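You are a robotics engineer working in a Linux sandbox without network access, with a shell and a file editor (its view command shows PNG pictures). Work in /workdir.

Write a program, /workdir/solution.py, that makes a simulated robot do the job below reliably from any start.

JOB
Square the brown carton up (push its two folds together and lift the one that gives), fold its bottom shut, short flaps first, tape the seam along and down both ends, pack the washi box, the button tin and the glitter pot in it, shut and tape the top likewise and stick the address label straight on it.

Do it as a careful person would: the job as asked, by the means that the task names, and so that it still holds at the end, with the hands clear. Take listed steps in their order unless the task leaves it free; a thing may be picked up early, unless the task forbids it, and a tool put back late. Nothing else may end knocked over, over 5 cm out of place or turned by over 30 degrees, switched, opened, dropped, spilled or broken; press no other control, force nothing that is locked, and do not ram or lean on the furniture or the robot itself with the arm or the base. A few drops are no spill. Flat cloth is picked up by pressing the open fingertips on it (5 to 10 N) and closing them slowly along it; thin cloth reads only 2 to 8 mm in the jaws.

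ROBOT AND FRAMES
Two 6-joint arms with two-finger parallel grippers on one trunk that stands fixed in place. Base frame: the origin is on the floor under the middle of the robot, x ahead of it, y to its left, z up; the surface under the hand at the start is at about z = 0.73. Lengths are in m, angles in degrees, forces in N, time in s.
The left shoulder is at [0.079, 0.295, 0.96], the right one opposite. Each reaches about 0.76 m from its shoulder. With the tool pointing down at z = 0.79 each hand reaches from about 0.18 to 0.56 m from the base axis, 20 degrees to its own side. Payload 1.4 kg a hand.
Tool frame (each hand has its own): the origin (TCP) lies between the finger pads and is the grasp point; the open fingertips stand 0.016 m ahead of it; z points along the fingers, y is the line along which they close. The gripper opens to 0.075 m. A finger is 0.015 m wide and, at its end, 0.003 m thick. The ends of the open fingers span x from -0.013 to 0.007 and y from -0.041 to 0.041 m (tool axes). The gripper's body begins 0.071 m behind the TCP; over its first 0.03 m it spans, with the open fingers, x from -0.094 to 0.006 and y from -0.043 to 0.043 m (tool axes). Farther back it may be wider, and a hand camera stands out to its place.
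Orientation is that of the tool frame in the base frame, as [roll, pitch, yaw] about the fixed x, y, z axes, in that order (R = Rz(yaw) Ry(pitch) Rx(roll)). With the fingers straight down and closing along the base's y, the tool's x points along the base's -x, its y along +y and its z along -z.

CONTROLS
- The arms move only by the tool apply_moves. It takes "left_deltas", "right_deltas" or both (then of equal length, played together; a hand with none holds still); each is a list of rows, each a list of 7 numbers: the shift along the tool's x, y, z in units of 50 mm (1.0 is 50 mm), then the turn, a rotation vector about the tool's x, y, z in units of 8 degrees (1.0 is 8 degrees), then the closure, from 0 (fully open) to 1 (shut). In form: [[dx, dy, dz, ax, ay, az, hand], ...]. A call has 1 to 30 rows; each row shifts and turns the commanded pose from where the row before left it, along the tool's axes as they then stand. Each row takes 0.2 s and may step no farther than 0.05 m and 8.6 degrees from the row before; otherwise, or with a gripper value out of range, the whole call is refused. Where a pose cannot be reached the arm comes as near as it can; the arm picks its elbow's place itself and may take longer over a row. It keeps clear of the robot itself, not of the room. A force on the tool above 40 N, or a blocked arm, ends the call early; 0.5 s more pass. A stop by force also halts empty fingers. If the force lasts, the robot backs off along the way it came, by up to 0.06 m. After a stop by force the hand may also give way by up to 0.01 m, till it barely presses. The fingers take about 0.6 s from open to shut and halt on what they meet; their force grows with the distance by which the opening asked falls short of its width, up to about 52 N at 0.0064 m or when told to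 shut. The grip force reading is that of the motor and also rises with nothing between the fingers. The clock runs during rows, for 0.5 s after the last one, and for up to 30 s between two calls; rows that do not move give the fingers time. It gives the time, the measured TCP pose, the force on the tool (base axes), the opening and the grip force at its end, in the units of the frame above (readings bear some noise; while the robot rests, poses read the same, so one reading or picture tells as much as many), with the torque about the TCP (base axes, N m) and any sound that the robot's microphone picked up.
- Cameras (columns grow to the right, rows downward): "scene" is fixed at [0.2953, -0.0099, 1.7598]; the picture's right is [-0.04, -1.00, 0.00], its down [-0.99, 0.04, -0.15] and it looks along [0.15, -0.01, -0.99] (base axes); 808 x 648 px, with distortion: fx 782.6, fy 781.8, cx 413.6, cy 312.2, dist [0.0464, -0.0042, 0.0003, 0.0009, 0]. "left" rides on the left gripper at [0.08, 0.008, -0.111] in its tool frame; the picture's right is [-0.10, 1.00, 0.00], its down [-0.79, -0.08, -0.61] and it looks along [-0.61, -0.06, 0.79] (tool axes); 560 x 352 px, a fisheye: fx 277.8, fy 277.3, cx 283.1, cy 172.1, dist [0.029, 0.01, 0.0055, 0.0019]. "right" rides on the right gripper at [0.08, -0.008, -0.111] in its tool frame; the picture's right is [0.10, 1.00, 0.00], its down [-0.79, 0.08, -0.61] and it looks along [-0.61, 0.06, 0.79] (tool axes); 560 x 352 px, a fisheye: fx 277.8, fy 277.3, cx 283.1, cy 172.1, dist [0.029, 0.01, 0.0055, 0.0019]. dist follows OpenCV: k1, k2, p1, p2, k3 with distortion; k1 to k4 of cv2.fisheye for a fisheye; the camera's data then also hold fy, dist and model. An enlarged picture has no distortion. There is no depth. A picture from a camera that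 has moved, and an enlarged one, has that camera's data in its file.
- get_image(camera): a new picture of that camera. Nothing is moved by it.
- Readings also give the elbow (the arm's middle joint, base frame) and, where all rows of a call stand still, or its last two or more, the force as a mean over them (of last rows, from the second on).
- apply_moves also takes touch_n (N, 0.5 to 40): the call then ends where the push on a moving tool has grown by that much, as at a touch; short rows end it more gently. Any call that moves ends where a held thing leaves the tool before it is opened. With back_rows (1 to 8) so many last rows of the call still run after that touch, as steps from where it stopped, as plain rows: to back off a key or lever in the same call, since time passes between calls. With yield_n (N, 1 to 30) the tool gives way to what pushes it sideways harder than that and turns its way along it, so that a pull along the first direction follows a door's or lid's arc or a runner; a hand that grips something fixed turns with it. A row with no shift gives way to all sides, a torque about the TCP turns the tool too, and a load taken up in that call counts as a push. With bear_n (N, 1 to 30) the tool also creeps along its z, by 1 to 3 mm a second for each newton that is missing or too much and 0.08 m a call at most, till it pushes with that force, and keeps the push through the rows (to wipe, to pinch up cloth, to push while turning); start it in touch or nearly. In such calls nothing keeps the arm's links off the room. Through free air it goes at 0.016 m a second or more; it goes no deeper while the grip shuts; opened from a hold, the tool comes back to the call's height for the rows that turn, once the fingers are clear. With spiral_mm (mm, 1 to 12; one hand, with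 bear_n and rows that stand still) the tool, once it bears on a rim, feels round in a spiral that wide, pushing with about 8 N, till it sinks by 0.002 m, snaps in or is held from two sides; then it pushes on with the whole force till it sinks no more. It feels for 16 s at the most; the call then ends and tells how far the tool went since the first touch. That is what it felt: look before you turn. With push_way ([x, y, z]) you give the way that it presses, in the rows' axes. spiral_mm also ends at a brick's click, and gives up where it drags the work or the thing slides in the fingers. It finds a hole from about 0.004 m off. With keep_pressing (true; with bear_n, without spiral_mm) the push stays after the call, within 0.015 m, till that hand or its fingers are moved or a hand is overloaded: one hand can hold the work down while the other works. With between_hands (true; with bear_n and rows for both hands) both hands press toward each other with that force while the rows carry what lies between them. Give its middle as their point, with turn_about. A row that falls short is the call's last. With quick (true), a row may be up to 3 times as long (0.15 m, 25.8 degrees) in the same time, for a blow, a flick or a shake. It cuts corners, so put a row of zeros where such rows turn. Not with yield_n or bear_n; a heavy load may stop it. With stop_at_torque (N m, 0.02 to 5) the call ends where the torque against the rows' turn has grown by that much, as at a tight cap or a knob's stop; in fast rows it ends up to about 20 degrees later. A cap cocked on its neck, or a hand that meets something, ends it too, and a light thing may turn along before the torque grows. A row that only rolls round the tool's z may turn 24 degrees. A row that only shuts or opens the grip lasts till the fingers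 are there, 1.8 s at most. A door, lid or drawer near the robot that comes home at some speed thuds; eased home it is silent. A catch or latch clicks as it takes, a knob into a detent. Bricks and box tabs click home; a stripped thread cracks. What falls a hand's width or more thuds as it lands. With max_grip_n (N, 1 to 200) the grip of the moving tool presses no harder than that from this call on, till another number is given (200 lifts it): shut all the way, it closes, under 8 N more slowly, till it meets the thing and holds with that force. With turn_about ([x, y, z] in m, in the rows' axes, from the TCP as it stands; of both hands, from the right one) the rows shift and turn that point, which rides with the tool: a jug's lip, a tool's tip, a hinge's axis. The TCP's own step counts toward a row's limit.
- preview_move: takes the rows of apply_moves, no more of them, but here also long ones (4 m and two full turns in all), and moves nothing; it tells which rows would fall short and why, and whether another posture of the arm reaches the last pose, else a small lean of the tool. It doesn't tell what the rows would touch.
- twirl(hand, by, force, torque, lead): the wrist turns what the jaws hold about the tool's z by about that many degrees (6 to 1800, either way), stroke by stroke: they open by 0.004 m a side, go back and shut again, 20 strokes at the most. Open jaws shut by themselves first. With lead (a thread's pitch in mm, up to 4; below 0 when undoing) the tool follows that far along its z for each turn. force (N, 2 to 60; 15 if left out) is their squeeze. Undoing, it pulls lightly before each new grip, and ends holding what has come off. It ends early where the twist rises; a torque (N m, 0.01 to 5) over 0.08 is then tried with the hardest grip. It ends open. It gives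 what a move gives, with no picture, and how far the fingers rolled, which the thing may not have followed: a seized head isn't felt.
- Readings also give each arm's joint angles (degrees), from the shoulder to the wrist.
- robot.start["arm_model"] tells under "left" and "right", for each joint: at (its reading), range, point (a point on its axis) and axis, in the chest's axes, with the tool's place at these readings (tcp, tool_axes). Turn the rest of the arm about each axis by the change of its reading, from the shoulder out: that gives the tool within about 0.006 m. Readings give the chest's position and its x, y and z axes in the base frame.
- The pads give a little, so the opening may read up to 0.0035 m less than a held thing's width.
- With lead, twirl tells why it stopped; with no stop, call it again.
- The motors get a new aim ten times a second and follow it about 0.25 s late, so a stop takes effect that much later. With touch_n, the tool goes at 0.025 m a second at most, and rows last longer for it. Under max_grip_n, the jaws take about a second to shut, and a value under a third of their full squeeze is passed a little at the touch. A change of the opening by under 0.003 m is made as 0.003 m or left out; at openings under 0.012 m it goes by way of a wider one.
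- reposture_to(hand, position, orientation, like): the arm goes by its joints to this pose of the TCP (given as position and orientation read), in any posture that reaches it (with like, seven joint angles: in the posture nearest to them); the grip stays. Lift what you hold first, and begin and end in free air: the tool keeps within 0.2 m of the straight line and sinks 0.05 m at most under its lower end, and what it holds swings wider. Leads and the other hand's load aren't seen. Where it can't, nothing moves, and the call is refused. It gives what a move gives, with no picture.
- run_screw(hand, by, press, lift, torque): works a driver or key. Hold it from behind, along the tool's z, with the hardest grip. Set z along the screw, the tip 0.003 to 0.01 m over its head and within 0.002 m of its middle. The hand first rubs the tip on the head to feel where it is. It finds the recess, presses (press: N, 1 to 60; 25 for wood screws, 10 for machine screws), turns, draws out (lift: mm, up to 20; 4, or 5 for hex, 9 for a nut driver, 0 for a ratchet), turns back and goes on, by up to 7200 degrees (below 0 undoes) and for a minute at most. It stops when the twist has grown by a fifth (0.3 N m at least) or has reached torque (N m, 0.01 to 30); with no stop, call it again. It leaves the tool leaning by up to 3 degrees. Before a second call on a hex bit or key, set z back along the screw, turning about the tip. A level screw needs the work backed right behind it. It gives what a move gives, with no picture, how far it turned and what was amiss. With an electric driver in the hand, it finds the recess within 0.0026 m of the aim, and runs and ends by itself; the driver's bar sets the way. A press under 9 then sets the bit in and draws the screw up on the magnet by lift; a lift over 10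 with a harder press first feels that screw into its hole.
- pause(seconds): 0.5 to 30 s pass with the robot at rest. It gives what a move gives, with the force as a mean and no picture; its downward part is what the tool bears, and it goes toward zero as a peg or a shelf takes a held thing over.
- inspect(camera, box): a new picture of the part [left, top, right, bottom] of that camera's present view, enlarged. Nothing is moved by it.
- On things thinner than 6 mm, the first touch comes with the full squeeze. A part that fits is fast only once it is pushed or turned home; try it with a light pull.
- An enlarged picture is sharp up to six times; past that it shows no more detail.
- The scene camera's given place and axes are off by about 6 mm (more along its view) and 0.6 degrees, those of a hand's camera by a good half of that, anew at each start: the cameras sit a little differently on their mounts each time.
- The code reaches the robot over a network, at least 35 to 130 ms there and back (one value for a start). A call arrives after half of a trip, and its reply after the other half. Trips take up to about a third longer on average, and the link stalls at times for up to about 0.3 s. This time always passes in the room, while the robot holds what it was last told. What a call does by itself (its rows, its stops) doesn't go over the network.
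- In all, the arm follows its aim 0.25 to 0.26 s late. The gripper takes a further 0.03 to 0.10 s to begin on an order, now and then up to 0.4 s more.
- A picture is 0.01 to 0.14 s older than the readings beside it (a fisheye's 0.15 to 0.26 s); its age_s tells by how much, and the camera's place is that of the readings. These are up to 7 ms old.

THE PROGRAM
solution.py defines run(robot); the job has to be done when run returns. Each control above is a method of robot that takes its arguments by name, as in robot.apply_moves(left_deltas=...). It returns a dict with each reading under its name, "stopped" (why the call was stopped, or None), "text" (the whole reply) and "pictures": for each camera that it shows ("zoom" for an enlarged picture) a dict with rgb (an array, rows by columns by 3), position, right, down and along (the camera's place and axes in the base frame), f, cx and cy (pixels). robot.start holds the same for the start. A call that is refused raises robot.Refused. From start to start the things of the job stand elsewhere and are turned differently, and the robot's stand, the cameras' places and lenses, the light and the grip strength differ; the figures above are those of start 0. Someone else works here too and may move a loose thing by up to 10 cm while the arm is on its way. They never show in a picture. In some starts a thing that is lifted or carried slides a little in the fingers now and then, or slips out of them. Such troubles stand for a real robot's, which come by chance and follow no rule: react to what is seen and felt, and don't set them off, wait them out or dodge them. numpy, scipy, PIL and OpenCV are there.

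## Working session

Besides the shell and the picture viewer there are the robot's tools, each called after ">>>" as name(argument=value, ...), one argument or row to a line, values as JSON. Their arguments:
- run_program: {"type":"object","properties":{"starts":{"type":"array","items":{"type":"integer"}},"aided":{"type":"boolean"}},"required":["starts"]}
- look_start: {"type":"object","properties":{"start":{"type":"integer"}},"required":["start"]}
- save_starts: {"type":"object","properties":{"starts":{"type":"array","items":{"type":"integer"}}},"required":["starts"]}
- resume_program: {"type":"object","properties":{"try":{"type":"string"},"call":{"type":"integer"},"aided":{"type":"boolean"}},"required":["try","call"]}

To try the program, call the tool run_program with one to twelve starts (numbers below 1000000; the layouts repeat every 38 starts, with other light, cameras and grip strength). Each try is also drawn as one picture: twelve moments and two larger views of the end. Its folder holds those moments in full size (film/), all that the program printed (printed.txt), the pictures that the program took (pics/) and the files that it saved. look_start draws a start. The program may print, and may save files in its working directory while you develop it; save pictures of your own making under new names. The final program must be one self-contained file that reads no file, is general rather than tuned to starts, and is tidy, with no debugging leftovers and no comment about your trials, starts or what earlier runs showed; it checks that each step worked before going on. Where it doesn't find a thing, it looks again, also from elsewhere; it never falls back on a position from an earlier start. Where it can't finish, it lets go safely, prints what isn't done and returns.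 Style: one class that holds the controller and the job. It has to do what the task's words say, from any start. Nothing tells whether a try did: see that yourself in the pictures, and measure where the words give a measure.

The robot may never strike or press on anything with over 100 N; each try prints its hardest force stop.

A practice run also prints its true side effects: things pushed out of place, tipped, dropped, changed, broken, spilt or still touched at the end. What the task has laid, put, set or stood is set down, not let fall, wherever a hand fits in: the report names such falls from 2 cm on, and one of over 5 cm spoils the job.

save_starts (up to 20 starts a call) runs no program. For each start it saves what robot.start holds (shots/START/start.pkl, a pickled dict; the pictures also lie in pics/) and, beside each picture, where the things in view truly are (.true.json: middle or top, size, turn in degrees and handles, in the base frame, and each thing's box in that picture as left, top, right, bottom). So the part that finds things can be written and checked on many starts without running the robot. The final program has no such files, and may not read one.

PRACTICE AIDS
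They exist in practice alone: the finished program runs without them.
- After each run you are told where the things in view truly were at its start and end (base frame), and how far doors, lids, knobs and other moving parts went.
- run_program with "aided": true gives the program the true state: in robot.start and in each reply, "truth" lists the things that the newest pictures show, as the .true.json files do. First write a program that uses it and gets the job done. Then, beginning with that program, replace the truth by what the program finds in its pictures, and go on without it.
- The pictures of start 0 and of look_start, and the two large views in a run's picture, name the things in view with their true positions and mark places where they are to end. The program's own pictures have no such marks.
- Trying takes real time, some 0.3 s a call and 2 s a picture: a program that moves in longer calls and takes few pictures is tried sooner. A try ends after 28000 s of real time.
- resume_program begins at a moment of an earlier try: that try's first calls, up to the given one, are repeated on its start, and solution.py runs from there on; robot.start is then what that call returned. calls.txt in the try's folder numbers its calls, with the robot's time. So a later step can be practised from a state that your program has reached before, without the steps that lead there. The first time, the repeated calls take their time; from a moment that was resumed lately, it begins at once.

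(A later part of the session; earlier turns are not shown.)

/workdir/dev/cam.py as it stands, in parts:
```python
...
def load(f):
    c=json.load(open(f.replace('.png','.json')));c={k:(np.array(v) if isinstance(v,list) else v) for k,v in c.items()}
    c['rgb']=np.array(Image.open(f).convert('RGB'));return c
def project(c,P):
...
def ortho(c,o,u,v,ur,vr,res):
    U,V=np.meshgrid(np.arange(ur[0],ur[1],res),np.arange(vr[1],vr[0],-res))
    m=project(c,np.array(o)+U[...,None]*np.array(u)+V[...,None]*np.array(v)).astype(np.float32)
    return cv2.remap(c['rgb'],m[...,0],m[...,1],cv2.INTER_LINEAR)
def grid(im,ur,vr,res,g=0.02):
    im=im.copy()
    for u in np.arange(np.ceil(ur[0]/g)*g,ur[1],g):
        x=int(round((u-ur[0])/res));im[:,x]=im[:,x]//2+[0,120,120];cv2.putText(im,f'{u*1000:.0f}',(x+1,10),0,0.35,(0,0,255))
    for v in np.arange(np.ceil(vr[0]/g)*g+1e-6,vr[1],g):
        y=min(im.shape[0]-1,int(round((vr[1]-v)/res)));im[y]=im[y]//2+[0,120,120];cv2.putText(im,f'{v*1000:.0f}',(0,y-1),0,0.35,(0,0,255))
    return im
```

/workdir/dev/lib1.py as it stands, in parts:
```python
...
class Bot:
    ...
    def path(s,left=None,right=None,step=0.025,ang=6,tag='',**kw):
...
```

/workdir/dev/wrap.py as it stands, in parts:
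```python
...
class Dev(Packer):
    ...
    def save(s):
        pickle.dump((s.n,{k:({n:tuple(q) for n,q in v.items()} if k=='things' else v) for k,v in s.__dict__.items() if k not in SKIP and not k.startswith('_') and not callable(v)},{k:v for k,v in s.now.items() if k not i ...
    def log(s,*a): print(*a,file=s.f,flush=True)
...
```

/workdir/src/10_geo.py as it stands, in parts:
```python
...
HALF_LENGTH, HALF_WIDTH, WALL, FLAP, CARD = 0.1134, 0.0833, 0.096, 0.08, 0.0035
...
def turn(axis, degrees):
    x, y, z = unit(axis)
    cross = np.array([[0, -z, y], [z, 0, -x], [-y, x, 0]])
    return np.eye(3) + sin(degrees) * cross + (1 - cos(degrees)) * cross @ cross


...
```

>>> run_program(
  starts=[1,13,4,30,37,35],
  aided=true,
)

```text
start 1: the program crashed; ended at 4 s after 1 calls; force stops 0; side effects: none; picture: runs/075_start1/film.png
truly, at the start (base frame, m): brown carton middle [0.34, -0.098, 0.732], turned -87.0 degrees; washi box middle [0.506, 0.154, 0.75], turned 65.0 degrees; brown carton inside top [0.298, -0.1, 0.813], turned -87.0 degrees; button tin middle [0.411, 0.144, 0.752], turned 78.0 degrees; glitter pot middle [0.445, 0.228, 0.761], turned 68.0 degrees; address label middle [0.319, 0.23, 0.811], turned 68.0 degrees; label feeder middle [0.295, 0.24, 0.773], turned 68.0 degrees; card mat middle [0.386, 0.203, 0.733], turned 68.0 degrees; brown carton left wall middle [0.338, -0.067, 0.738], turned to 2.0 degrees (shut 90.0, open 0.0); brown carton left bottom flap middle [0.253, -0.073, 0.738], turned to 0.0 degrees (shut 90.0, open 0.0); brown carton front bottom flap middle [0.251, -0.103, 0.732], turned to 0.0 degrees (shut 90.0, open 0.0); brown carton left top flap middle [0.423, -0.062, 0.738], turned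 to 0.0 degrees (shut 90.0, open 0.0); brown carton back wall middle [0.349, -0.257, 0.741], turned to 178.0 degrees (shut 90.0, open 0.0); brown carton front top flap middle [0.429, -0.092, 0.732], turned to 0.0 degrees (shut 90.0, open 0.0); brown carton back bottom flap middle [0.261, -0.262, 0.741], turned to 0.0 degrees (shut 90.0, open 0.0); brown carton right wall middle [0.351, -0.287, 0.735], turned to 2.0 degrees (shut 90.0, open 0.0)
truly, at the end (base frame, m): brown carton middle [0.34, -0.098, 0.732], turned -87.0 degrees; washi box middle [0.506, 0.154, 0.75], turned 65.0 degrees; brown carton inside top [0.298, -0.1, 0.813], turned -87.0 degrees; button tin middle [0.411, 0.144, 0.752], turned 78.0 degrees; glitter pot middle [0.445, 0.228, 0.761], turned 68.0 degrees; address label middle [0.319, 0.23, 0.811], turned 68.0 degrees; label feeder middle [0.295, 0.24, 0.773], turned 68.0 degrees; card mat middle [0.386, 0.203, 0.733], turned 68.0 degrees; red tape gun middle [0.384, -0.507, 0.759], turned -26.0 degrees
truly, parts that move: brown carton left wall turns from 90 (shut) to 0 (open) degrees: 2 at the start, 2 to 2 on the way, 2 at the end; brown carton left bottom flap turns from 90 (shut) to 0 (open) degrees: 0 at the start, 0 to 0 on the way, 0 at the end; brown carton front bottom flap turns from 90 (shut) to 0 (open) degrees: 0 at the start, 0 to 0 on the way, 0 at the end; brown carton left top flap turns from 90 (shut) to 0 (open) degrees: 0 at the start, 0 to 0 on the way, 0 at the end; brown carton back wall turns from 90 (shut) to 0 (open) degrees: 178 at the start, 178 to 178 on the way, 178 at the end; brown carton front top flap turns from 90 (shut) to 0 (open) degrees: 0 at the start, 0 to 0 on the way, 0 at the end; brown carton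 back bottom flap turns from 90 (shut) to 0 (open) degrees: 0 at the start, 0 to 0 on the way, 0 at the end; brown carton right wall turns from 90 (shut) to 0 (open) degrees: 2 at the start, 2 to 2 on the way, 2 at the end
Traceback (most recent call last):
  File "solution.py", line 1144, in run
    b.calibrate();b.find_gun()
    ~~~~~~~~~~~^^
  File "solution.py", line 1093, in calibrate
    s.park();s.look()
    ~~~~~~^^
  File "solution.py", line 295, in park
    self.swing(**away)
    ~~~~~~~~~~^^^^^^^^
  File "solution.py", line 266, in swing
    self.play({hand: way[1:] for hand, way in poses.items()})
    ~~~~~~~~~^^^^^^^^^^^^^^^^^^^^^^^^^^^^^^^^^^^^^^^^^^^^^^^^
  File "solution.py", line 227, in play
    raise InterruptedError(self.now['stopped'] or 'a pose was out of reach')
InterruptedError: stopped in row 17 (left hand): the arm was blocked (forearm on something outside); the commanded pose is now the measured one

start 13: the program crashed; ended at 3 s after 1 calls; force stops 1, the hardest at 44 N; side effects: none; picture: runs/075_start13/film.png
truly, at the start (base frame, m): brown carton middle [0.43, -0.195, 0.732], turned -97.0 degrees; washi box middle [0.442, 0.074, 0.75], turned -70.0 degrees; brown carton inside top [0.388, -0.189, 0.813], turned -97.0 degrees; button tin middle [0.503, 0.149, 0.752], turned -57.0 degrees; glitter pot middle [0.538, 0.066, 0.761], turned -67.0 degrees; address label middle [0.628, 0.153, 0.811], turned -67.0 degrees; brown carton left bottom flap middle [0.349, -0.154, 0.738], turned to 0.0 degrees (shut 90.0, open 0.0); brown carton front bottom flap middle [0.342, -0.184, 0.732], turned to 0.0 degrees (shut 90.0, open 0.0); brown carton left wall middle [0.434, -0.165, 0.738], turned to 2.0 degrees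 (shut 90.0, open 0.0); brown carton back bottom flap middle [0.322, -0.342, 0.741], turned to 0.0 degrees (shut 90.0, open 0.0); brown carton left top flap middle [0.518, -0.175, 0.738], turned to 0.0 degrees (shut 90.0, open 0.0); card mat middle [0.562, 0.125, 0.733], turned -67.0 degrees; brown carton front top flap middle [0.518, -0.206, 0.732], turned to 0.0 degrees (shut 90.0, open 0.0); brown carton back wall middle [0.41, -0.353, 0.741], turned to 178.0 degrees (shut 90.0, open 0.0); brown carton right bottom flap middle [0.322, -0.373, 0.735], turned to -0.0 degrees (shut 90.0, open 0.0); brown carton right wall middle [0.407, -0.383, 0.735], turned to 2.0 degrees (shut 90.0, open 0.0)
truly, at the end (base frame, m): brown carton middle [0.43, -0.195, 0.732], turned -97.0 degrees; washi box middle [0.442, 0.074, 0.75], turned -70.0 degrees; brown carton inside top [0.388, -0.189, 0.813], turned -97.0 degrees; button tin middle [0.503, 0.149, 0.752], turned -57.0 degrees; glitter pot middle [0.538, 0.066, 0.761], turned -67.0 degrees; address label middle [0.628, 0.153, 0.811], turned -67.0 degrees; red tape gun middle [0.434, -0.543, 0.759], turned -11.0 degrees; brown carton right bottom flap middle [0.322, -0.373, 0.735], turned to -0.0 degrees (shut 90.0, open 0.0); brown carton back bottom flap middle [0.322, -0.342, 0.741], turned to 0.0 degrees (shut 90.0, open 0.0); brown carton right wall middle [0.407, -0.383, 0.735], turned to 2.0 degrees (shut 90.0, open 0.0); brown carton back wall middle [0.41, -0.353, 0.741], turned to 178.0 degrees (shut 90.0, open 0.0); brown carton right top flap middle [0.491, -0.394, 0.735], turned to -0.0 degrees (shut 90.0, open 0.0); card mat middle [0.562, 0.125, 0.733], turned -67.0 degrees; label feeder middle [0.652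, 0.163, 0.773], turned -67.0 degrees; brown carton back top flap middle [0.499, -0.364, 0.741], turned to 0.0 degrees (shut 90.0, open 0.0)
truly, parts that move: brown carton left bottom flap turns from 90 (shut) to 0 (open) degrees: 0 at the start, 0 to 0 on the way, 0 at the end; brown carton front bottom flap turns from 90 (shut) to 0 (open) degrees: 0 at the start, 0 to 0 on the way, 0 at the end; brown carton left wall turns from 90 (shut) to 0 (open) degrees: 2 at the start, 2 to 2 on the way, 2 at the end; brown carton back bottom flap turns from 90 (shut) to 0 (open) degrees: 0 at the start, 0 to 0 on the way, 0 at the end; brown carton left top flap turns from 90 (shut) to 0 (open) degrees: 0 at the start, 0 to 0 on the way, 0 at the end; brown carton front top flap turns from 90 (shut) to 0 (open) degrees: 0 at the start, 0 to 0 on the way, 0 at the end; brown carton back wall turns from 90 (shut) to 0 (open) degrees: 178 at the start, 178 to 178 on the way, 178 at the end; brown carton right bottom flap turns from 90 (shut) to 0 (open) degrees: -0 at the start, -0 to -0 on the way, -0 at the end
Traceback (most recent call last):
  File "solution.py", line 1144, in run
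    b.calibrate();b.find_gun()
    ~~~~~~~~~~~^^
  File "solution.py", line 1093, in calibrate
    s.park();s.look()
    ~~~~~~^^
  File "solution.py", line 295, in park
    self.swing(**away)
    ~~~~~~~~~~^^^^^^^^
  File "solution.py", line 266, in swing
    self.play({hand: way[1:] for hand, way in poses.items()})
    ~~~~~~~~~^^^^^^^^^^^^^^^^^^^^^^^^^^^^^^^^^^^^^^^^^^^^^^^^
  File "solution.py", line 227, in play
    raise InterruptedError(self.now['stopped'] or 'a pose was out of reach')
InterruptedError: stopped in row 14 (left hand): the force on the tool passed its limit at 44 N (the readings are from after the stop); the commanded pose is now the measured one

start 4: the program crashed; ended at 3 s after 1 calls; force stops 1, the hardest at 49 N; side effects: none; picture: runs/075_start4/film.png
truly, at the start (base frame, m): brown carton middle [0.491, -0.227, 0.732], turned -67.0 degrees; washi box middle [0.673, 0.046, 0.75], turned 78.0 degrees; brown carton inside top [0.452, -0.243, 0.813], turned -67.0 degrees; button tin middle [0.582, 0.015, 0.752], turned 91.0 degrees; glitter pot middle [0.596, 0.104, 0.761], turned 81.0 degrees; address label middle [0.474, 0.078, 0.811], turned 81.0 degrees; label feeder middle [0.448, 0.082, 0.773], turned 81.0 degrees; brown carton left bottom flap middle [0.401, -0.232, 0.738], turned to 0.0 degrees (shut 90.0, open 0.0); brown carton front bottom flap middle [0.409, -0.262, 0.732], turned to 0.0 degrees (shut 90.0, open 0.0); card mat middle [0.545, 0.067, 0.733], turned 81.0 degrees; brown carton left wall middle [0.479, -0.199, 0.738], turned to 2.0 degrees (shut 90.0, open 0.0); brown carton back bottom flap middle [0.471, -0.409, 0.741], turned to 0.0 degrees (shut 90.0, open 0.0); brown carton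 left top flap middle [0.557, -0.166, 0.738], turned to 0.0 degrees (shut 90.0, open 0.0); brown carton front top flap middle [0.573, -0.192, 0.732], turned to 0.0 degrees (shut 90.0, open 0.0); brown carton back wall middle [0.553, -0.374, 0.741], turned to 178.0 degrees (shut 90.0, open 0.0); brown carton back top flap middle [0.635, -0.34, 0.741], turned to 0.0 degrees (shut 90.0, open 0.0)
truly, at the end (base frame, m): brown carton middle [0.491, -0.227, 0.732], turned -67.0 degrees; washi box middle [0.673, 0.046, 0.75], turned 78.0 degrees; brown carton inside top [0.452, -0.243, 0.813], turned -67.0 degrees; button tin middle [0.582, 0.015, 0.752], turned 91.0 degrees; glitter pot middle [0.596, 0.104, 0.761], turned 81.0 degrees; address label middle [0.474, 0.078, 0.811], turned 81.0 degrees; label feeder middle [0.448, 0.082, 0.773], turned 81.0 degrees; brown carton back bottom flap middle [0.471, -0.409, 0.741], turned to 0.0 degrees (shut 90.0, open 0.0); brown carton right bottom flap middle [0.487, -0.435, 0.735], turned to -0.0 degrees (shut 90.0, open 0.0)
truly, parts that move: brown carton left bottom flap turns from 90 (shut) to 0 (open) degrees: 0 at the start, 0 to 0 on the way, 0 at the end; brown carton front bottom flap turns from 90 (shut) to 0 (open) degrees: 0 at the start, 0 to 0 on the way, 0 at the end; brown carton left wall turns from 90 (shut) to 0 (open) degrees: 2 at the start, 2 to 2 on the way, 2 at the end; brown carton back bottom flap turns from 90 (shut) to 0 (open) degrees: 0 at the start, 0 to 0 on the way, 0 at the end; brown carton left top flap turns from 90 (shut) to 0 (open) degrees: 0 at the start, 0 to 0 on the way, 0 at the end; brown carton front top flap turns from 90 (shut) to 0 (open) degrees: 0 at the start,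 0 to 0 on the way, 0 at the end; brown carton back wall turns from 90 (shut) to 0 (open) degrees: 178 at the start, 178 to 178 on the way, 178 at the end; brown carton back top flap turns from 90 (shut) to 0 (open) degrees: 0 at the start, 0 to 0 on the way, 0 at the end
Traceback (most recent call last):
  File "solution.py", line 1144, in run
    b.calibrate();b.find_gun()
    ~~~~~~~~~~~^^
  File "solution.py", line 1093, in calibrate
    s.park();s.look()
    ~~~~~~^^
  File "solution.py", line 295, in park
    self.swing(**away)
    ~~~~~~~~~~^^^^^^^^
  File "solution.py", line 266, in swing
    self.play({hand: way[1:] for hand, way in poses.items()})
    ~~~~~~~~~^^^^^^^^^^^^^^^^^^^^^^^^^^^^^^^^^^^^^^^^^^^^^^^^
  File "solution.py", line 227, in play
    raise InterruptedError(self.now['stopped'] or 'a pose was out of reach')
InterruptedError: stopped in row 12 (left hand): the force on the tool passed its limit at 49 N (the readings are from after the stop); the commanded pose is now the measured one

start 30: the program crashed; ended at 5 s after 1 calls; force stops 0; side effects: none; picture: runs/075_start30/film.png
truly, at the start (base frame, m): washi box middle [0.624, 0.291, 0.75], turned 108.0 degrees; brown carton inside top [0.447, -0.052, 0.813], turned -109.0 degrees; button tin middle [0.561, 0.218, 0.752], turned 121.0 degrees; glitter pot middle [0.528, 0.302, 0.761], turned 111.0 degrees; address label middle [0.436, 0.217, 0.811], turned 111.0 degrees; label feeder middle [0.411, 0.208, 0.773], turned 111.0 degrees; brown carton front bottom flap middle [0.403, -0.037, 0.732], turned to 0.0 degrees (shut 90.0, open 0.0); brown carton back bottom flap middle [0.351, -0.189, 0.741], turned to 0.0 degrees (shut 90.0, open 0.0); brown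 carton left bottom flap middle [0.416, -0.01, 0.738], turned to 0.0 degrees (shut 90.0, open 0.0); brown carton back wall middle [0.436, -0.217, 0.741], turned to 178.0 degrees (shut 90.0, open 0.0); brown carton left wall middle [0.496, -0.037, 0.738], turned to 2.0 degrees (shut 90.0, open 0.0); card mat middle [0.503, 0.244, 0.733], turned 111.0 degrees; brown carton left top flap middle [0.577, -0.064, 0.738], turned to 0.0 degrees (shut 90.0, open 0.0); brown carton front top flap middle [0.571, -0.094, 0.732], turned to 0.0 degrees (shut 90.0, open 0.0); brown carton back top flap middle [0.52, -0.245, 0.741], turned to 0.0 degrees (shut 90.0, open 0.0)
truly, at the end (base frame, m): brown carton middle [0.487, -0.065, 0.732], turned -109.0 degrees; washi box middle [0.624, 0.291, 0.75], turned 108.0 degrees; brown carton inside top [0.447, -0.052, 0.813], turned -109.0 degrees; button tin middle [0.561, 0.218, 0.752], turned 121.0 degrees; glitter pot middle [0.528, 0.302, 0.761], turned 111.0 degrees; address label middle [0.436, 0.217, 0.811], turned 111.0 degrees; label feeder middle [0.411, 0.208, 0.773], turned 111.0 degrees; card mat middle [0.503, 0.244, 0.733], turned 111.0 degrees
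truly, parts that move: brown carton front bottom flap turns from 90 (shut) to 0 (open) degrees: 0 at the start, 0 to 0 on the way, 0 at the end; brown carton back bottom flap turns from 90 (shut) to 0 (open) degrees: 0 at the start, 0 to 0 on the way, 0 at the end; brown carton left bottom flap turns from 90 (shut) to 0 (open) degrees: 0 at the start, 0 to 0 on the way, 0 at the end; brown carton back wall turns from 90 (shut) to 0 (open) degrees: 178 at the start, 178 to 178 on the way, 178 at the end; brown carton left wall turns from 90 (shut) to 0 (open) degrees: 2 at the start, 2 to 2 on the way, 2 at the end; brown carton left top flap turns from 90 (shut) to 0 (open) degrees: 0 at the start, 0 to 0 on the way, 0 at the end; brown carton front top flap turns from 90 (shut) to 0 (open) degrees: 0 at the start, 0 to 0 on the way, 0 at the end; brown carton back top flap turns from 90 (shut) to 0 (open) degrees: 0 at the start, 0 to 0 on the way, 0 at the end
Traceback (most recent call last):
  File "solution.py", line 1144, in run
    b.calibrate();b.find_gun()
    ~~~~~~~~~~~^^
  File "solution.py", line 1093, in calibrate
    s.park();s.look()
    ~~~~~~^^
  File "solution.py", line 295, in park
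    self.swing(**away)
    ~~~~~~~~~~^^^^^^^^
  File "solution.py", line 266, in swing
    self.play({hand: way[1:] for hand, way in poses.items()})
    ~~~~~~~~~^^^^^^^^^^^^^^^^^^^^^^^^^^^^^^^^^^^^^^^^^^^^^^^^
  File "solution.py", line 227, in play
    raise InterruptedError(self.now['stopped'] or 'a pose was out of reach')
InterruptedError: stopped in row 20 (left hand): the arm was blocked; the commanded pose is now the measured one

start 37: the program crashed; ended at 5 s after 2 calls; force stops 0; side effects: none; picture: runs/075_start37/film.png
truly, at the start (base frame, m): brown carton middle [0.388, -0.04, 0.732], turned -112.0 degrees; washi box middle [0.453, 0.176, 0.75], turned -15.0 degrees; brown carton inside top [0.349, -0.025, 0.813], turned -112.0 degrees; button tin middle [0.426, 0.269, 0.752], turned -2.0 degrees; glitter pot middle [0.514, 0.251, 0.761], turned -12.0 degrees; address label middle [0.493, 0.374, 0.811], turned -12.0 degrees; brown carton front bottom flap middle [0.305, -0.007, 0.732], turned to 0.0 degrees (shut 90.0, open 0.0); brown carton left bottom flap middle [0.32, 0.019, 0.738], turned to 0.0 degrees (shut 90.0, open 0.0); brown carton back bottom flap middle [0.246, -0.156, 0.741], turned to 0.0 degrees (shut 90.0, open 0.0); brown carton left wall middle [0.399, -0.013, 0.738], turned to 2.0 degrees (shut 90.0, open 0.0); card mat middle [0.479, 0.304, 0.733], turned -12.0 degrees; brown carton right bottom flap middle [0.238, -0.185, 0.735], turned to -0.0 degrees (shut 90.0, open 0.0); brown carton back wall middle [0.328, -0.189, 0.741], turned to 178.0 degrees (shut 90.0, open 0.0); label feeder middle [0.498, 0.4, 0.773], turned -12.0 degrees; brown carton right wall middle [0.317, -0.217, 0.735],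 turned to 2.0 degrees (shut 90.0, open 0.0); brown carton left top flap middle [0.478, -0.044, 0.738], turned to 0.0 degrees (shut 90.0, open 0.0)
truly, at the end (base frame, m): brown carton middle [0.388, -0.04, 0.732], turned -112.0 degrees; washi box middle [0.453, 0.176, 0.75], turned -15.0 degrees; brown carton inside top [0.349, -0.025, 0.813], turned -112.0 degrees; button tin middle [0.426, 0.269, 0.752], turned -2.0 degrees; glitter pot middle [0.514, 0.251, 0.761], turned -12.0 degrees; address label middle [0.493, 0.374, 0.811], turned -12.0 degrees; label feeder middle [0.498, 0.4, 0.773], turned -12.0 degrees; card mat middle [0.479, 0.304, 0.733], turned -12.0 degrees
truly, parts that move: brown carton front bottom flap turns from 90 (shut) to 0 (open) degrees: 0 at the start, 0 to 0 on the way, 0 at the end; brown carton left bottom flap turns from 90 (shut) to 0 (open) degrees: 0 at the start, 0 to 0 on the way, 0 at the end; brown carton back bottom flap turns from 90 (shut) to 0 (open) degrees: 0 at the start, 0 to 0 on the way, 0 at the end; brown carton left wall turns from 90 (shut) to 0 (open) degrees: 2 at the start, 2 to 2 on the way, 2 at the end; brown carton right bottom flap turns from 90 (shut) to 0 (open) degrees: -0 at the start, -0 to -0 on the way, -0 at the end; brown carton back wall turns from 90 (shut) to 0 (open) degrees: 178 at the start, 178 to 178 on the way, 178 at the end; brown carton right wall turns from 90 (shut) to 0 (open) degrees: 2 at the start, 2 to 2 on the way, 2 at the end; brown carton left top flap turns from 90 (shut) to 0 (open) degrees: 0 at the start, 0 to 0 on the way, 0 at the end
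Traceback (most recent call last):
  File "solution.py", line 1144, in run
    b.calibrate();b.find_gun()
    ~~~~~~~~~~~^^
  File "solution.py", line 1093, in calibrate
    s.park();s.look()
             ~~~~~~^^
  File "solution.py", line 1045, in look
    return Packer.look(s,*a,**k)
           ~~~~~~~~~~~^^^^^^^^^^
  File "solution.py", line 302, in look
    return self.robot.get_image(camera='scene')['pictures']['scene']
           ~~~~~~~~~~~~~~~~~~~~^^^^^^^^^^^^^^^^
  File "solution.py", line 993, in call
    r=f(**kw);s._d.n+=1;s._d.after(k,kw,r);s._d.save();return r
                        ~~~~~~~~~~^^^^^^^^
  File "solution.py", line 1021, in after
    if name in('get_image','inspect') and not s.fake(): s.note(name,kw,r)
                                                        ~~~~~~^^^^^^^^^^^
  File "solution.py", line 1051, in note
    pickle.dump(dict(n=s.n,by=names,cam=kw.get('camera'),kind=name,truth=r.get('truth'),all=copy.deepcopy(s.truth),pose={h:s.pose(h) for h in HANDS},opening={h:r[h+'_opening'] for h in HANDS},
                                                                                                                                                                ~^^^^^^^^^^^^^^
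KeyError: 'left_opening'

start 35: the program crashed; ended at 4 s after 1 calls; force stops 1, the hardest at 40 N; side effects: none; picture: runs/075_start35/film.png
truly, at the start (base frame, m): brown carton middle [0.433, -0.107, 0.732], turned -63.0 degrees; washi box middle [0.671, 0.209, 0.75], turned 91.0 degrees; brown carton inside top [0.396, -0.126, 0.813], turned -63.0 degrees; button tin middle [0.59, 0.157, 0.752], turned 104.0 degrees; glitter pot middle [0.583, 0.247, 0.761], turned 94.0 degrees; address label middle [0.47, 0.194, 0.811], turned 94.0 degrees; brown carton left bottom flap middle [0.344, -0.118, 0.738], turned to 0.0 degrees (shut 90.0, open 0.0); label feeder middle [0.444, 0.192, 0.773], turned 94.0 degrees; brown carton front bottom flap middle [0.354, -0.147, 0.732], turned to 0.0 degrees (shut 90.0, open 0.0); brown carton left wall middle [0.42, -0.08, 0.738], turned to 2.0 degrees (shut 90.0, open 0.0); brown carton back bottom flap middle [0.426, -0.29, 0.741], turned to 0.0 degrees (shut 90.0, open 0.0); brown carton left top flap middle [0.496, -0.042, 0.738], turned to 0.0 degrees (shut 90.0, open 0.0); brown carton back wall middle [0.505, -0.25, 0.741], turned to 178.0 degrees (shut 90.0, open 0.0); brown carton front top flap middle [0.513, -0.067, 0.732], turned to 0.0 degrees (shut 90.0, open 0.0); card mat middle [0.541, 0.199, 0.733], turned 94.0 degrees; brown carton back top flap middle [0.585, -0.21, 0.741], turned to 0.0 degrees (shut 90.0, open 0.0)
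truly, at the end (base frame, m): brown carton middle [0.433, -0.107, 0.732], turned -63.0 degrees; washi box middle [0.671, 0.209, 0.75], turned 91.0 degrees; brown carton inside top [0.396, -0.126, 0.813], turned -63.0 degrees; button tin middle [0.59, 0.157, 0.752], turned 104.0 degrees; glitter pot middle [0.583, 0.247, 0.761], turned 94.0 degrees; address label middle [0.47, 0.194, 0.811], turned 94.0 degrees; label feeder middle [0.444, 0.192, 0.773], turned 94.0 degrees; card mat middle [0.541, 0.199, 0.733], turned 94.0 degrees
truly, parts that move: brown carton left bottom flap turns from 90 (shut) to 0 (open) degrees: 0 at the start, 0 to 0 on the way, 0 at the end; brown carton front bottom flap turns from 90 (shut) to 0 (open) degrees: 0 at the start, 0 to 0 on the way, 0 at the end; brown carton left wall turns from 90 (shut) to 0 (open) degrees: 2 at the start, 2 to 2 on the way, 2 at the end; brown carton back bottom flap turns from 90 (shut) to 0 (open) degrees: 0 at the start, 0 to 0 on the way, 0 at the end; brown carton left top flap turns from 90 (shut) to 0 (open) degrees: 0 at the start, 0 to 0 on the way, 0 at the end; brown carton back wall turns from 90 (shut) to 0 (open) degrees: 178 at the start, 178 to 178 on the way, 178 at the end; brown carton front top flap turns from 90 (shut) to 0 (open) degrees: 0 at the start, 0 to 0 on the way, 0 at the end; brown carton back top flap turns from 90 (shut) to 0 (open) degrees: 0 at the start, 0 to 0 on the way, 0 at the end
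Traceback (most recent call last):
  File "solution.py", line 1144, in run
    b.calibrate();b.find_gun()
    ~~~~~~~~~~~^^
  File "solution.py", line 1093, in calibrate
    s.park();s.look()
    ~~~~~~^^
  File "solution.py", line 295, in park
    self.swing(**away)
    ~~~~~~~~~~^^^^^^^^
  File "solution.py", line 266, in swing
    self.play({hand: way[1:] for hand, way in poses.items()})
    ~~~~~~~~~^^^^^^^^^^^^^^^^^^^^^^^^^^^^^^^^^^^^^^^^^^^^^^^^
  File "solution.py", line 227, in play
    raise InterruptedError(self.now['stopped'] or 'a pose was out of reach')
InterruptedError: stopped in row 16 (left hand): the force on the tool passed its limit at 40 N (the readings are from after the stop); the commanded pose is now the measured one
```

```bash
cd /workdir; for d in runs/075_*; do echo $d; cut -c1-130 $d/log.txt; done; python3 - <<'E'
from PIL import Image
W=Image.new('RGB',(1800,1100))
import glob
for k,s in enumerate((13,4)):
    im=Image.open(f'runs/075_start{s}/film.png').convert('RGB');print(im.size)
    W.paste(im.resize((900,int(900*im.height/im.width))),(900*k,0))
W.save('tmp/m.png')
E
```

```text
runs/075_start1
  1 4 park:sw l [ 282  449 1029] e [ 42 -65 -11] [-10  -2 -14] F [ 1 -8  1] o 75 m 15 stopped in row 17 (left hand): the arm was b
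  1 4 park:sw r [  92 -618 1028] e [ 88  -3 -12] [ 2 -1 12] F [ 0 -1  2] o 75 m 15 stopped in row 17 (left hand): the arm was bloc
runs/075_start13
  1 3 park:sw l [ 358  347 1016] e [ 118 -167  -24] [-18  -4 -30] F [  8 -17  -2] o 74 m 15 stopped in row 14 (left hand): the for
  1 3 park:sw r [ 237 -555 1012] e [232  60 -28] [ 6 -1 34] F [ 2 -2  2] o 75 m 15 stopped in row 14 (left hand): the force on the
runs/075_start30
  1 5 park:sw l [ 280  450 1028] e [ 40 -64 -12] [-10  -1 -14] F [-2 -6 -2] o 75 m 15 stopped in row 20 (left hand): the arm was b
  1 5 park:sw r [  95 -621 1029] e [ 90  -6 -11] [ 2 -1 11] F [0 1 0] o 75 m 15 stopped in row 20 (left hand): the arm was blocked
runs/075_start35
  1 4 park:sw l [ 314  405 1031] e [  74 -109   -9] [-13  -5 -23] F [  6 -13   1] o 75 m 15 stopped in row 16 (left hand): the for
  1 4 park:sw r [ 126 -607 1027] e [121   8 -13] [ 3 -1 17] F [2 2 0] o 75 m 15 stopped in row 16 (left hand): the force on the to
runs/075_start37
  1 5 park:sw l [ 240  516 1039] e [ 0  2 -1] [0 0 1] F [ 1  0 -1] o 75 m 15 
  1 5 park:sw r [   4 -617 1039] e [ 0 -2 -1] [ 0  0 -1] F [ 0  0 -2] o 75 m 15 
runs/075_start4
  1 3 park:sw l [ 353  347 1020] e [ 113 -168  -20] [-20  -4 -31] F [-2 -4 -2] o 74 m 15 stopped in row 12 (left hand): the force 
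  1 3 park:sw r [ 197 -568 1025] e [193  47 -15] [ 6  0 32] F [-1  1  0] o 75 m 15 stopped in row 12 (left hand): the force on the
(1280, 1000)
(1280, 1000)
```

View /workdir/tmp/m.png

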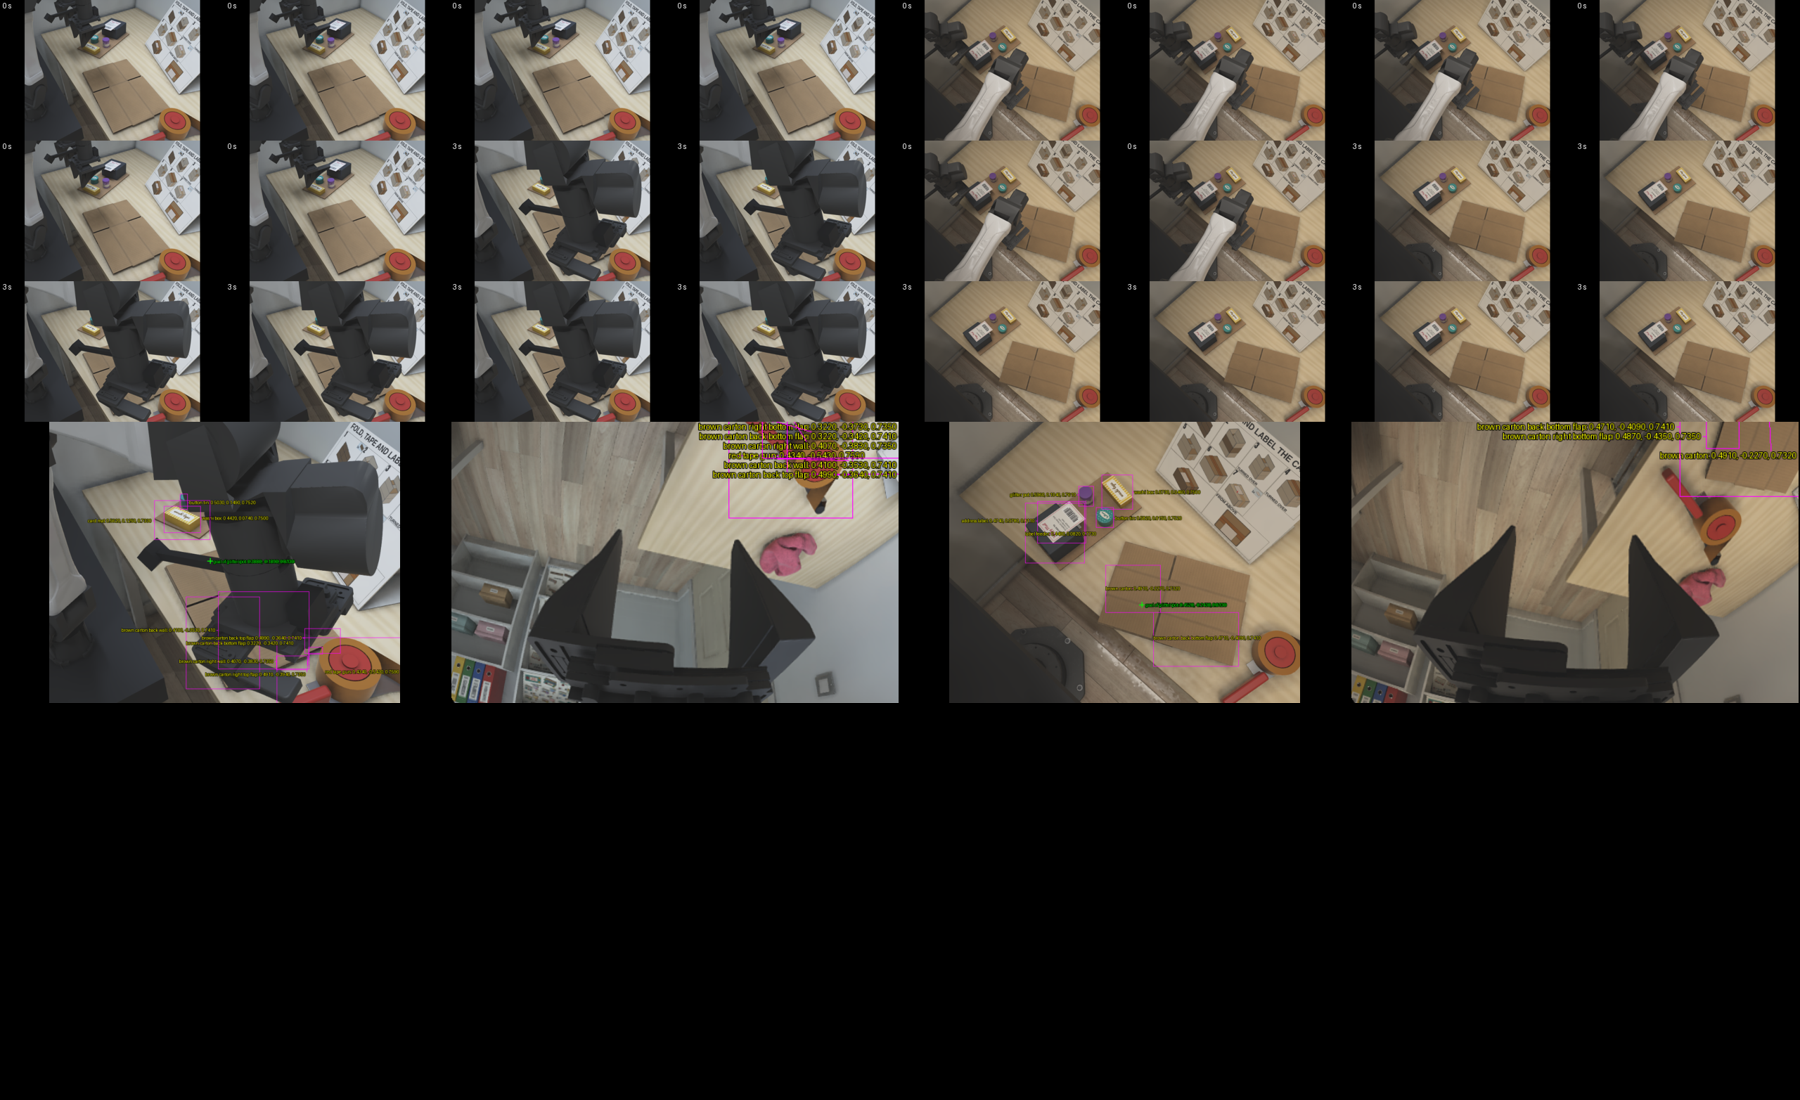

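```bash
cd /workdir && cat > tmp/t.py <<'E'
import sys,json,numpy as np,cv2,glob
sys.path.insert(0,'dev');from cam import *
from PIL import Image
res=0.0036;ur=(-0.8,1.0);vr=(0.1,1.1);ims=[]
for s in (0,4,13,22,26,30,35,37,10,21,1,7):
    out=None
    for k in('left','right','scene'):
        c=load(f'shots/{s}/pics/000_{k}.png');c['rgb']=np.clip(c['rgb']*(150/np.percentile(c['rgb'],75)),1,255).astype(np.uint8)
        im=ortho(c,[0,0,0.73],[0,-1,0],[1,0,0],ur,vr,res)
        out=im if out is None else np.where((im.sum(2)>np.minimum(out.sum(2),200))[...,None],im,out)
    out=grid(out,ur,vr,res,0.2);cv2.putText(out,str(s),(30,40),0,0.8,(255,255,0),2);ims.append(out)
Image.fromarray(np.vstack([np.hstack(ims[i:i+3]) for i in range(0,12,3)])).save('tmp/m.png')
E
python3 tmp/t.py
```

```text
(no output)
```

View /workdir/tmp/m.png

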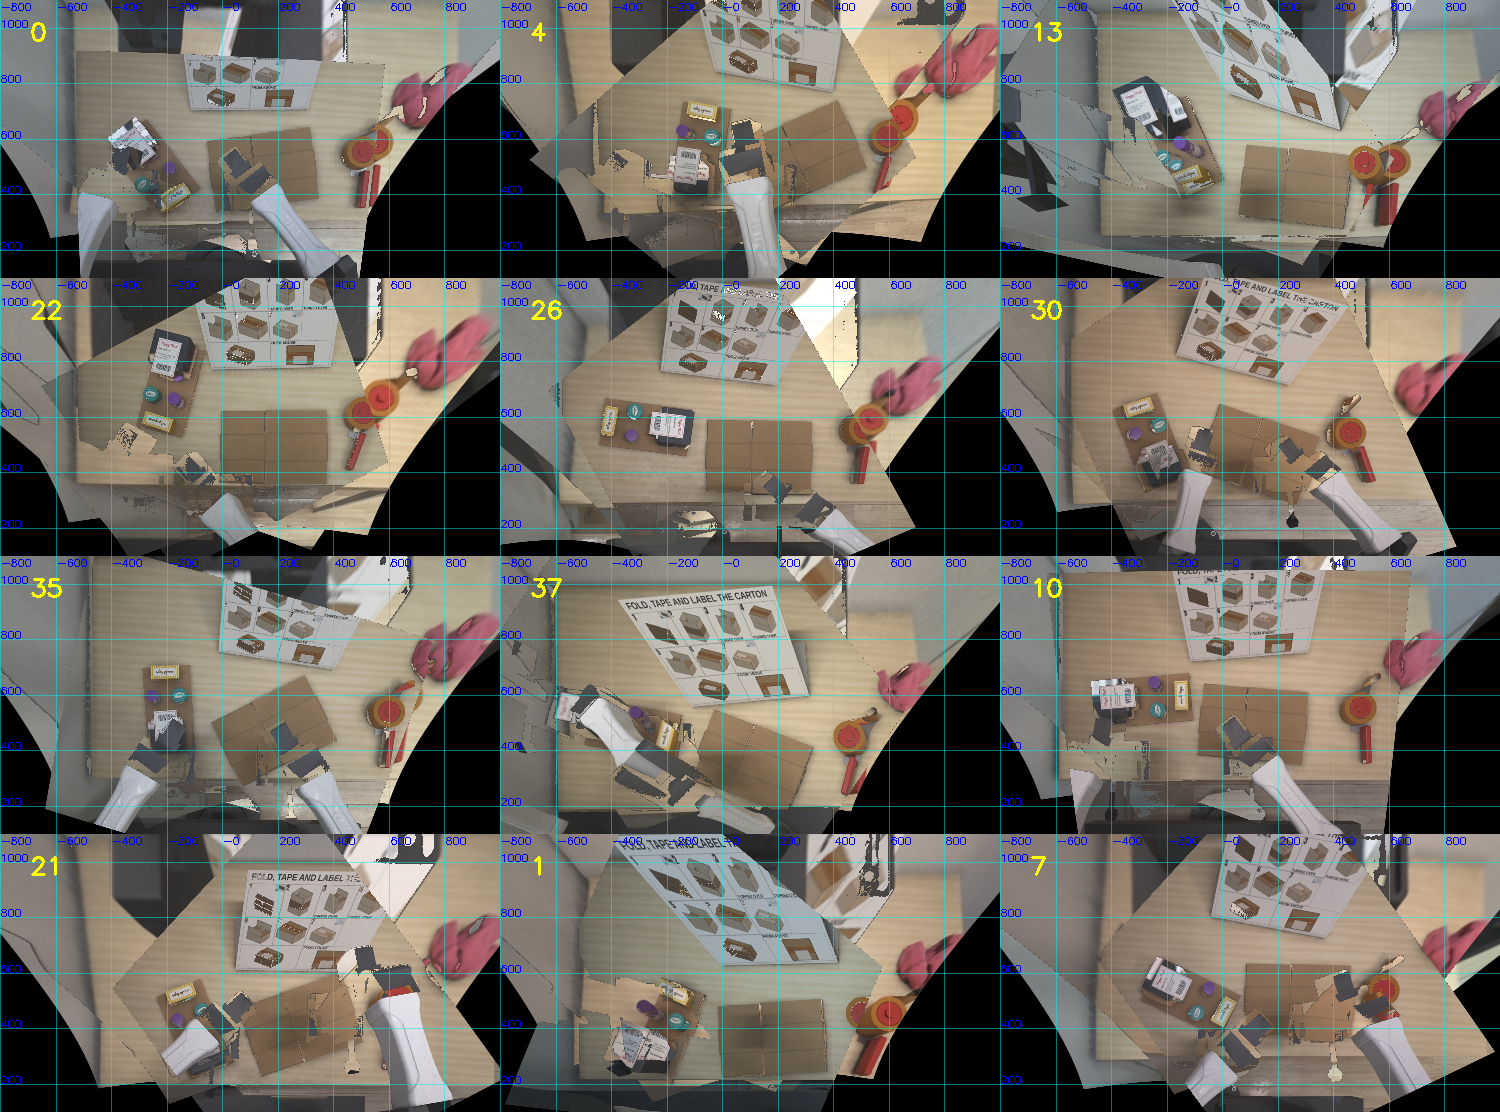

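```bash
cd /workdir
cat > tmp/t.py <<'E'
import sys,json,numpy as np,cv2,glob
sys.path.insert(0,'dev');from cam import *
from PIL import Image
ims=[]
for s in (1,4,19,23,30,15):
    c=load(f'shots/{s}/pics/000_scene.png')
    o=ortho(c,[0,0,0.73],[0,-1,0],[1,0,0],(-0.4,0.5),(0.38,0.6),0.004).reshape(-1,3).astype(float);o=o[o.sum(1)>0]
    lo,hi=np.percentile(o[:,0],[65,90]);w=np.median(o[(o[:,0]>=lo)&(o[:,0]<=hi)],0);print(s,w)
    L=np.log((cv2.GaussianBlur(c['rgb'].astype(np.float32),(0,0),1)+4)/(w+4))
    a=L[...,0]-L[...,1];b=L[...,1]-L[...,2]
    row=[c['rgb']]+[cv2.applyColorMap(np.clip(128+v*k,0,255).astype(np.uint8),cv2.COLORMAP_JET)[...,::-1] for v,k in((a,500),(b,500))]
    ims.append(cv2.resize(np.hstack(row),(960,257),interpolation=cv2.INTER_AREA))
Image.fromarray(np.vstack([np.hstack(ims[i:i+2]) for i in range(0,6,2)])).save('tmp/m.png')
E
python3 tmp/t.py
```

```text
1 [226. 227. 203.]
4 [153. 139. 115.]
19 [120. 112.  98.]
23 [210. 173. 130.]
30 [140. 109.  82.]
15 [178. 162. 142.]
```

View /workdir/tmp/m.png

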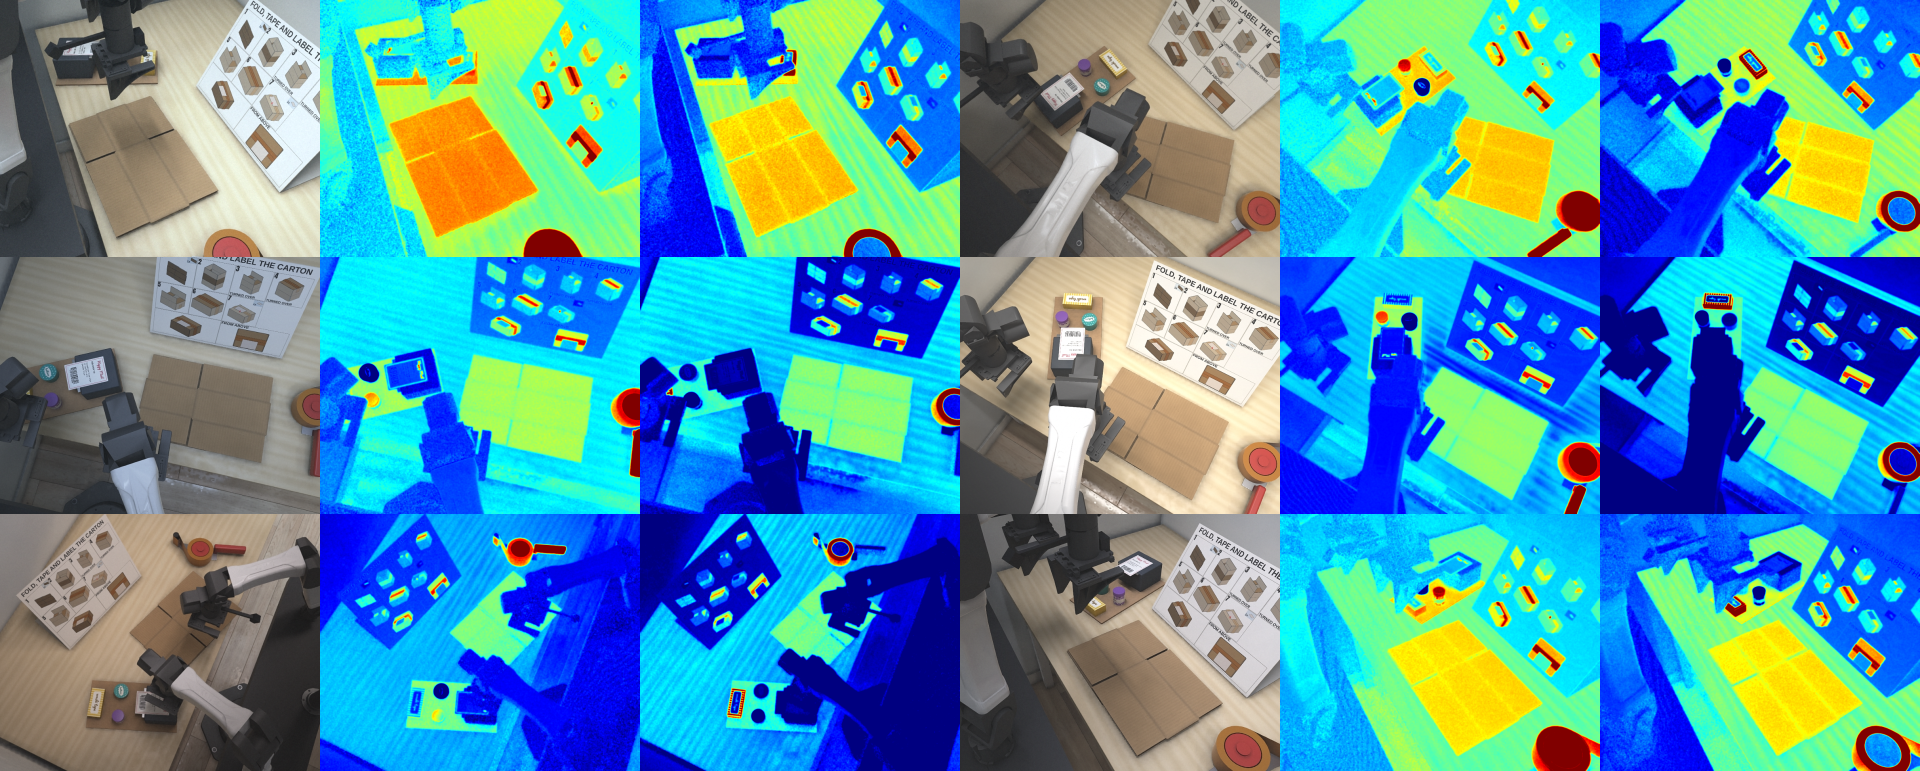

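```bash
cd /workdir && cat > tmp/t.py <<'E'
import sys,json,numpy as np,cv2,glob,collections
sys.path.insert(0,'dev');from cam import *
exec(open('src/10_geo.py').read())
np.set_printoptions(precision=2,suppress=True,linewidth=200)
def tint(rgb):
    L=np.log(rgb.astype(np.float32)+4);return np.stack([L[...,0]-L[...,1],L[...,1]-L[...,2],L[...,1]],-1)
S=collections.defaultdict(list)
for s in range(38):
  for k in('scene','left','right'):
    c=load(f'shots/{s}/pics/000_{k}.png');T={t['name']:t for t in json.load(open(f'shots/{s}/pics/000_{k}.true.json'))['things']}
    c['rgb']=cv2.GaussianBlur(c['rgb'],(0,0),0.8);F=tint(c['rgb'])
    o=ortho(c,[0,0,0.73],[0,-1,0],[1,0,0],(-0.42,0.55),(0.37,0.72),0.004).reshape(-1,3);o=tint(o[o.sum(1)>0]);o=o[o[:,2]>np.percentile(o[:,2],90)-0.6]
    w=np.median(o,0)
    for _ in range(8): w=np.median(o[np.linalg.norm(o[:,:2]-w[:2],axis=1)<0.08],0)
    def add(name,centre,yaw,size,z):
        P=np.array(centre)*[1,1,0]+z*Z+(np.random.rand(200,3)-.5)*[*size,0]@turn(Z,yaw).T;u=project(c,P).astype(int);u=u[((u>0)&(u<c['rgb'].shape[1::-1])).all(1)]
        if len(u)>100: S[k[0]=='s',name].append(np.median(F[u[:,1],u[:,0]]-w,0))
    S[k[0]=='s','table'].append(w)
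    if 'brown carton back wall' in T: t=T['brown carton back wall'];add('card',t['centre'],0,(.1,.1),.742)
    if k!='scene': continue
    for n,size in(('button tin',(.03,.03)),('glitter pot',(.02,.02)),('washi box',(.09,.04)),('address label',(.06,.1))):
        if n in T: add(n,T[n]['centre'],T[n]['yaw'],size,T[n]['foot_top_z'][1])
    if 'label feeder' in T: t=T['label feeder'];add('feeder',t['centre']+turn(Z,t['yaw'])@[0,.045,0],t['yaw'],(.1,.015),.811)
for k,v in S.items():
    v=np.array(v);print(k,len(v),np.median(v,0),np.percentile(v,10,0),np.percentile(v,90,0))
print(np.array(S[True,'card'])[:,:2].sum(1))
E
python3 tmp/t.py
```

```text
(True, 'table') 38 [0.09 0.15 5.08] [0.04 0.12 4.99] [0.12 0.19 5.27]
(True, 'card') 38 [ 0.09  0.09 -0.36] [-0.05 -0.11 -0.79] [ 0.11  0.1  -0.27]
(True, 'button tin') 38 [-0.32 -0.15 -0.26] [-0.5  -0.17 -1.1 ] [-0.08 -0.13 -0.1 ]
(True, 'glitter pot') 38 [ 0.18 -0.64 -0.76] [-0.06 -0.73 -1.05] [ 0.23 -0.18 -0.58]
(True, 'washi box') 38 [-0.03 -0.04 -0.05] [-0.08 -0.16 -0.81] [0.   0.05 0.19]
(True, 'address label') 38 [-0.09 -0.17  0.13] [-0.09 -0.19 -0.95] [-0.07 -0.15  0.22]
(True, 'feeder') 34 [-0.12 -0.22 -0.82] [-0.13 -0.23 -1.09] [-0.08 -0.16 -0.7 ]
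(False, 'table') 76 [0.1  0.17 5.03] [0.06 0.11 4.88] [0.14 0.21 5.2 ]
(False, 'card') 76 [ 0.09  0.08 -0.28] [ 0.    0.   -0.46] [ 0.11  0.09 -0.14]
[ 0.18  0.21  0.18  0.2   0.18  0.18  0.19 -0.2   0.19  0.23  0.18  0.18  0.2   0.19  0.23  0.17  0.17 -0.14  0.18  0.19  0.19 -0.27  0.2   0.2   0.19  0.22  0.18  0.2   0.18  0.17 -0.27  0.2   0.16
  0.2   0.16  0.18 -0.26  0.16]
```

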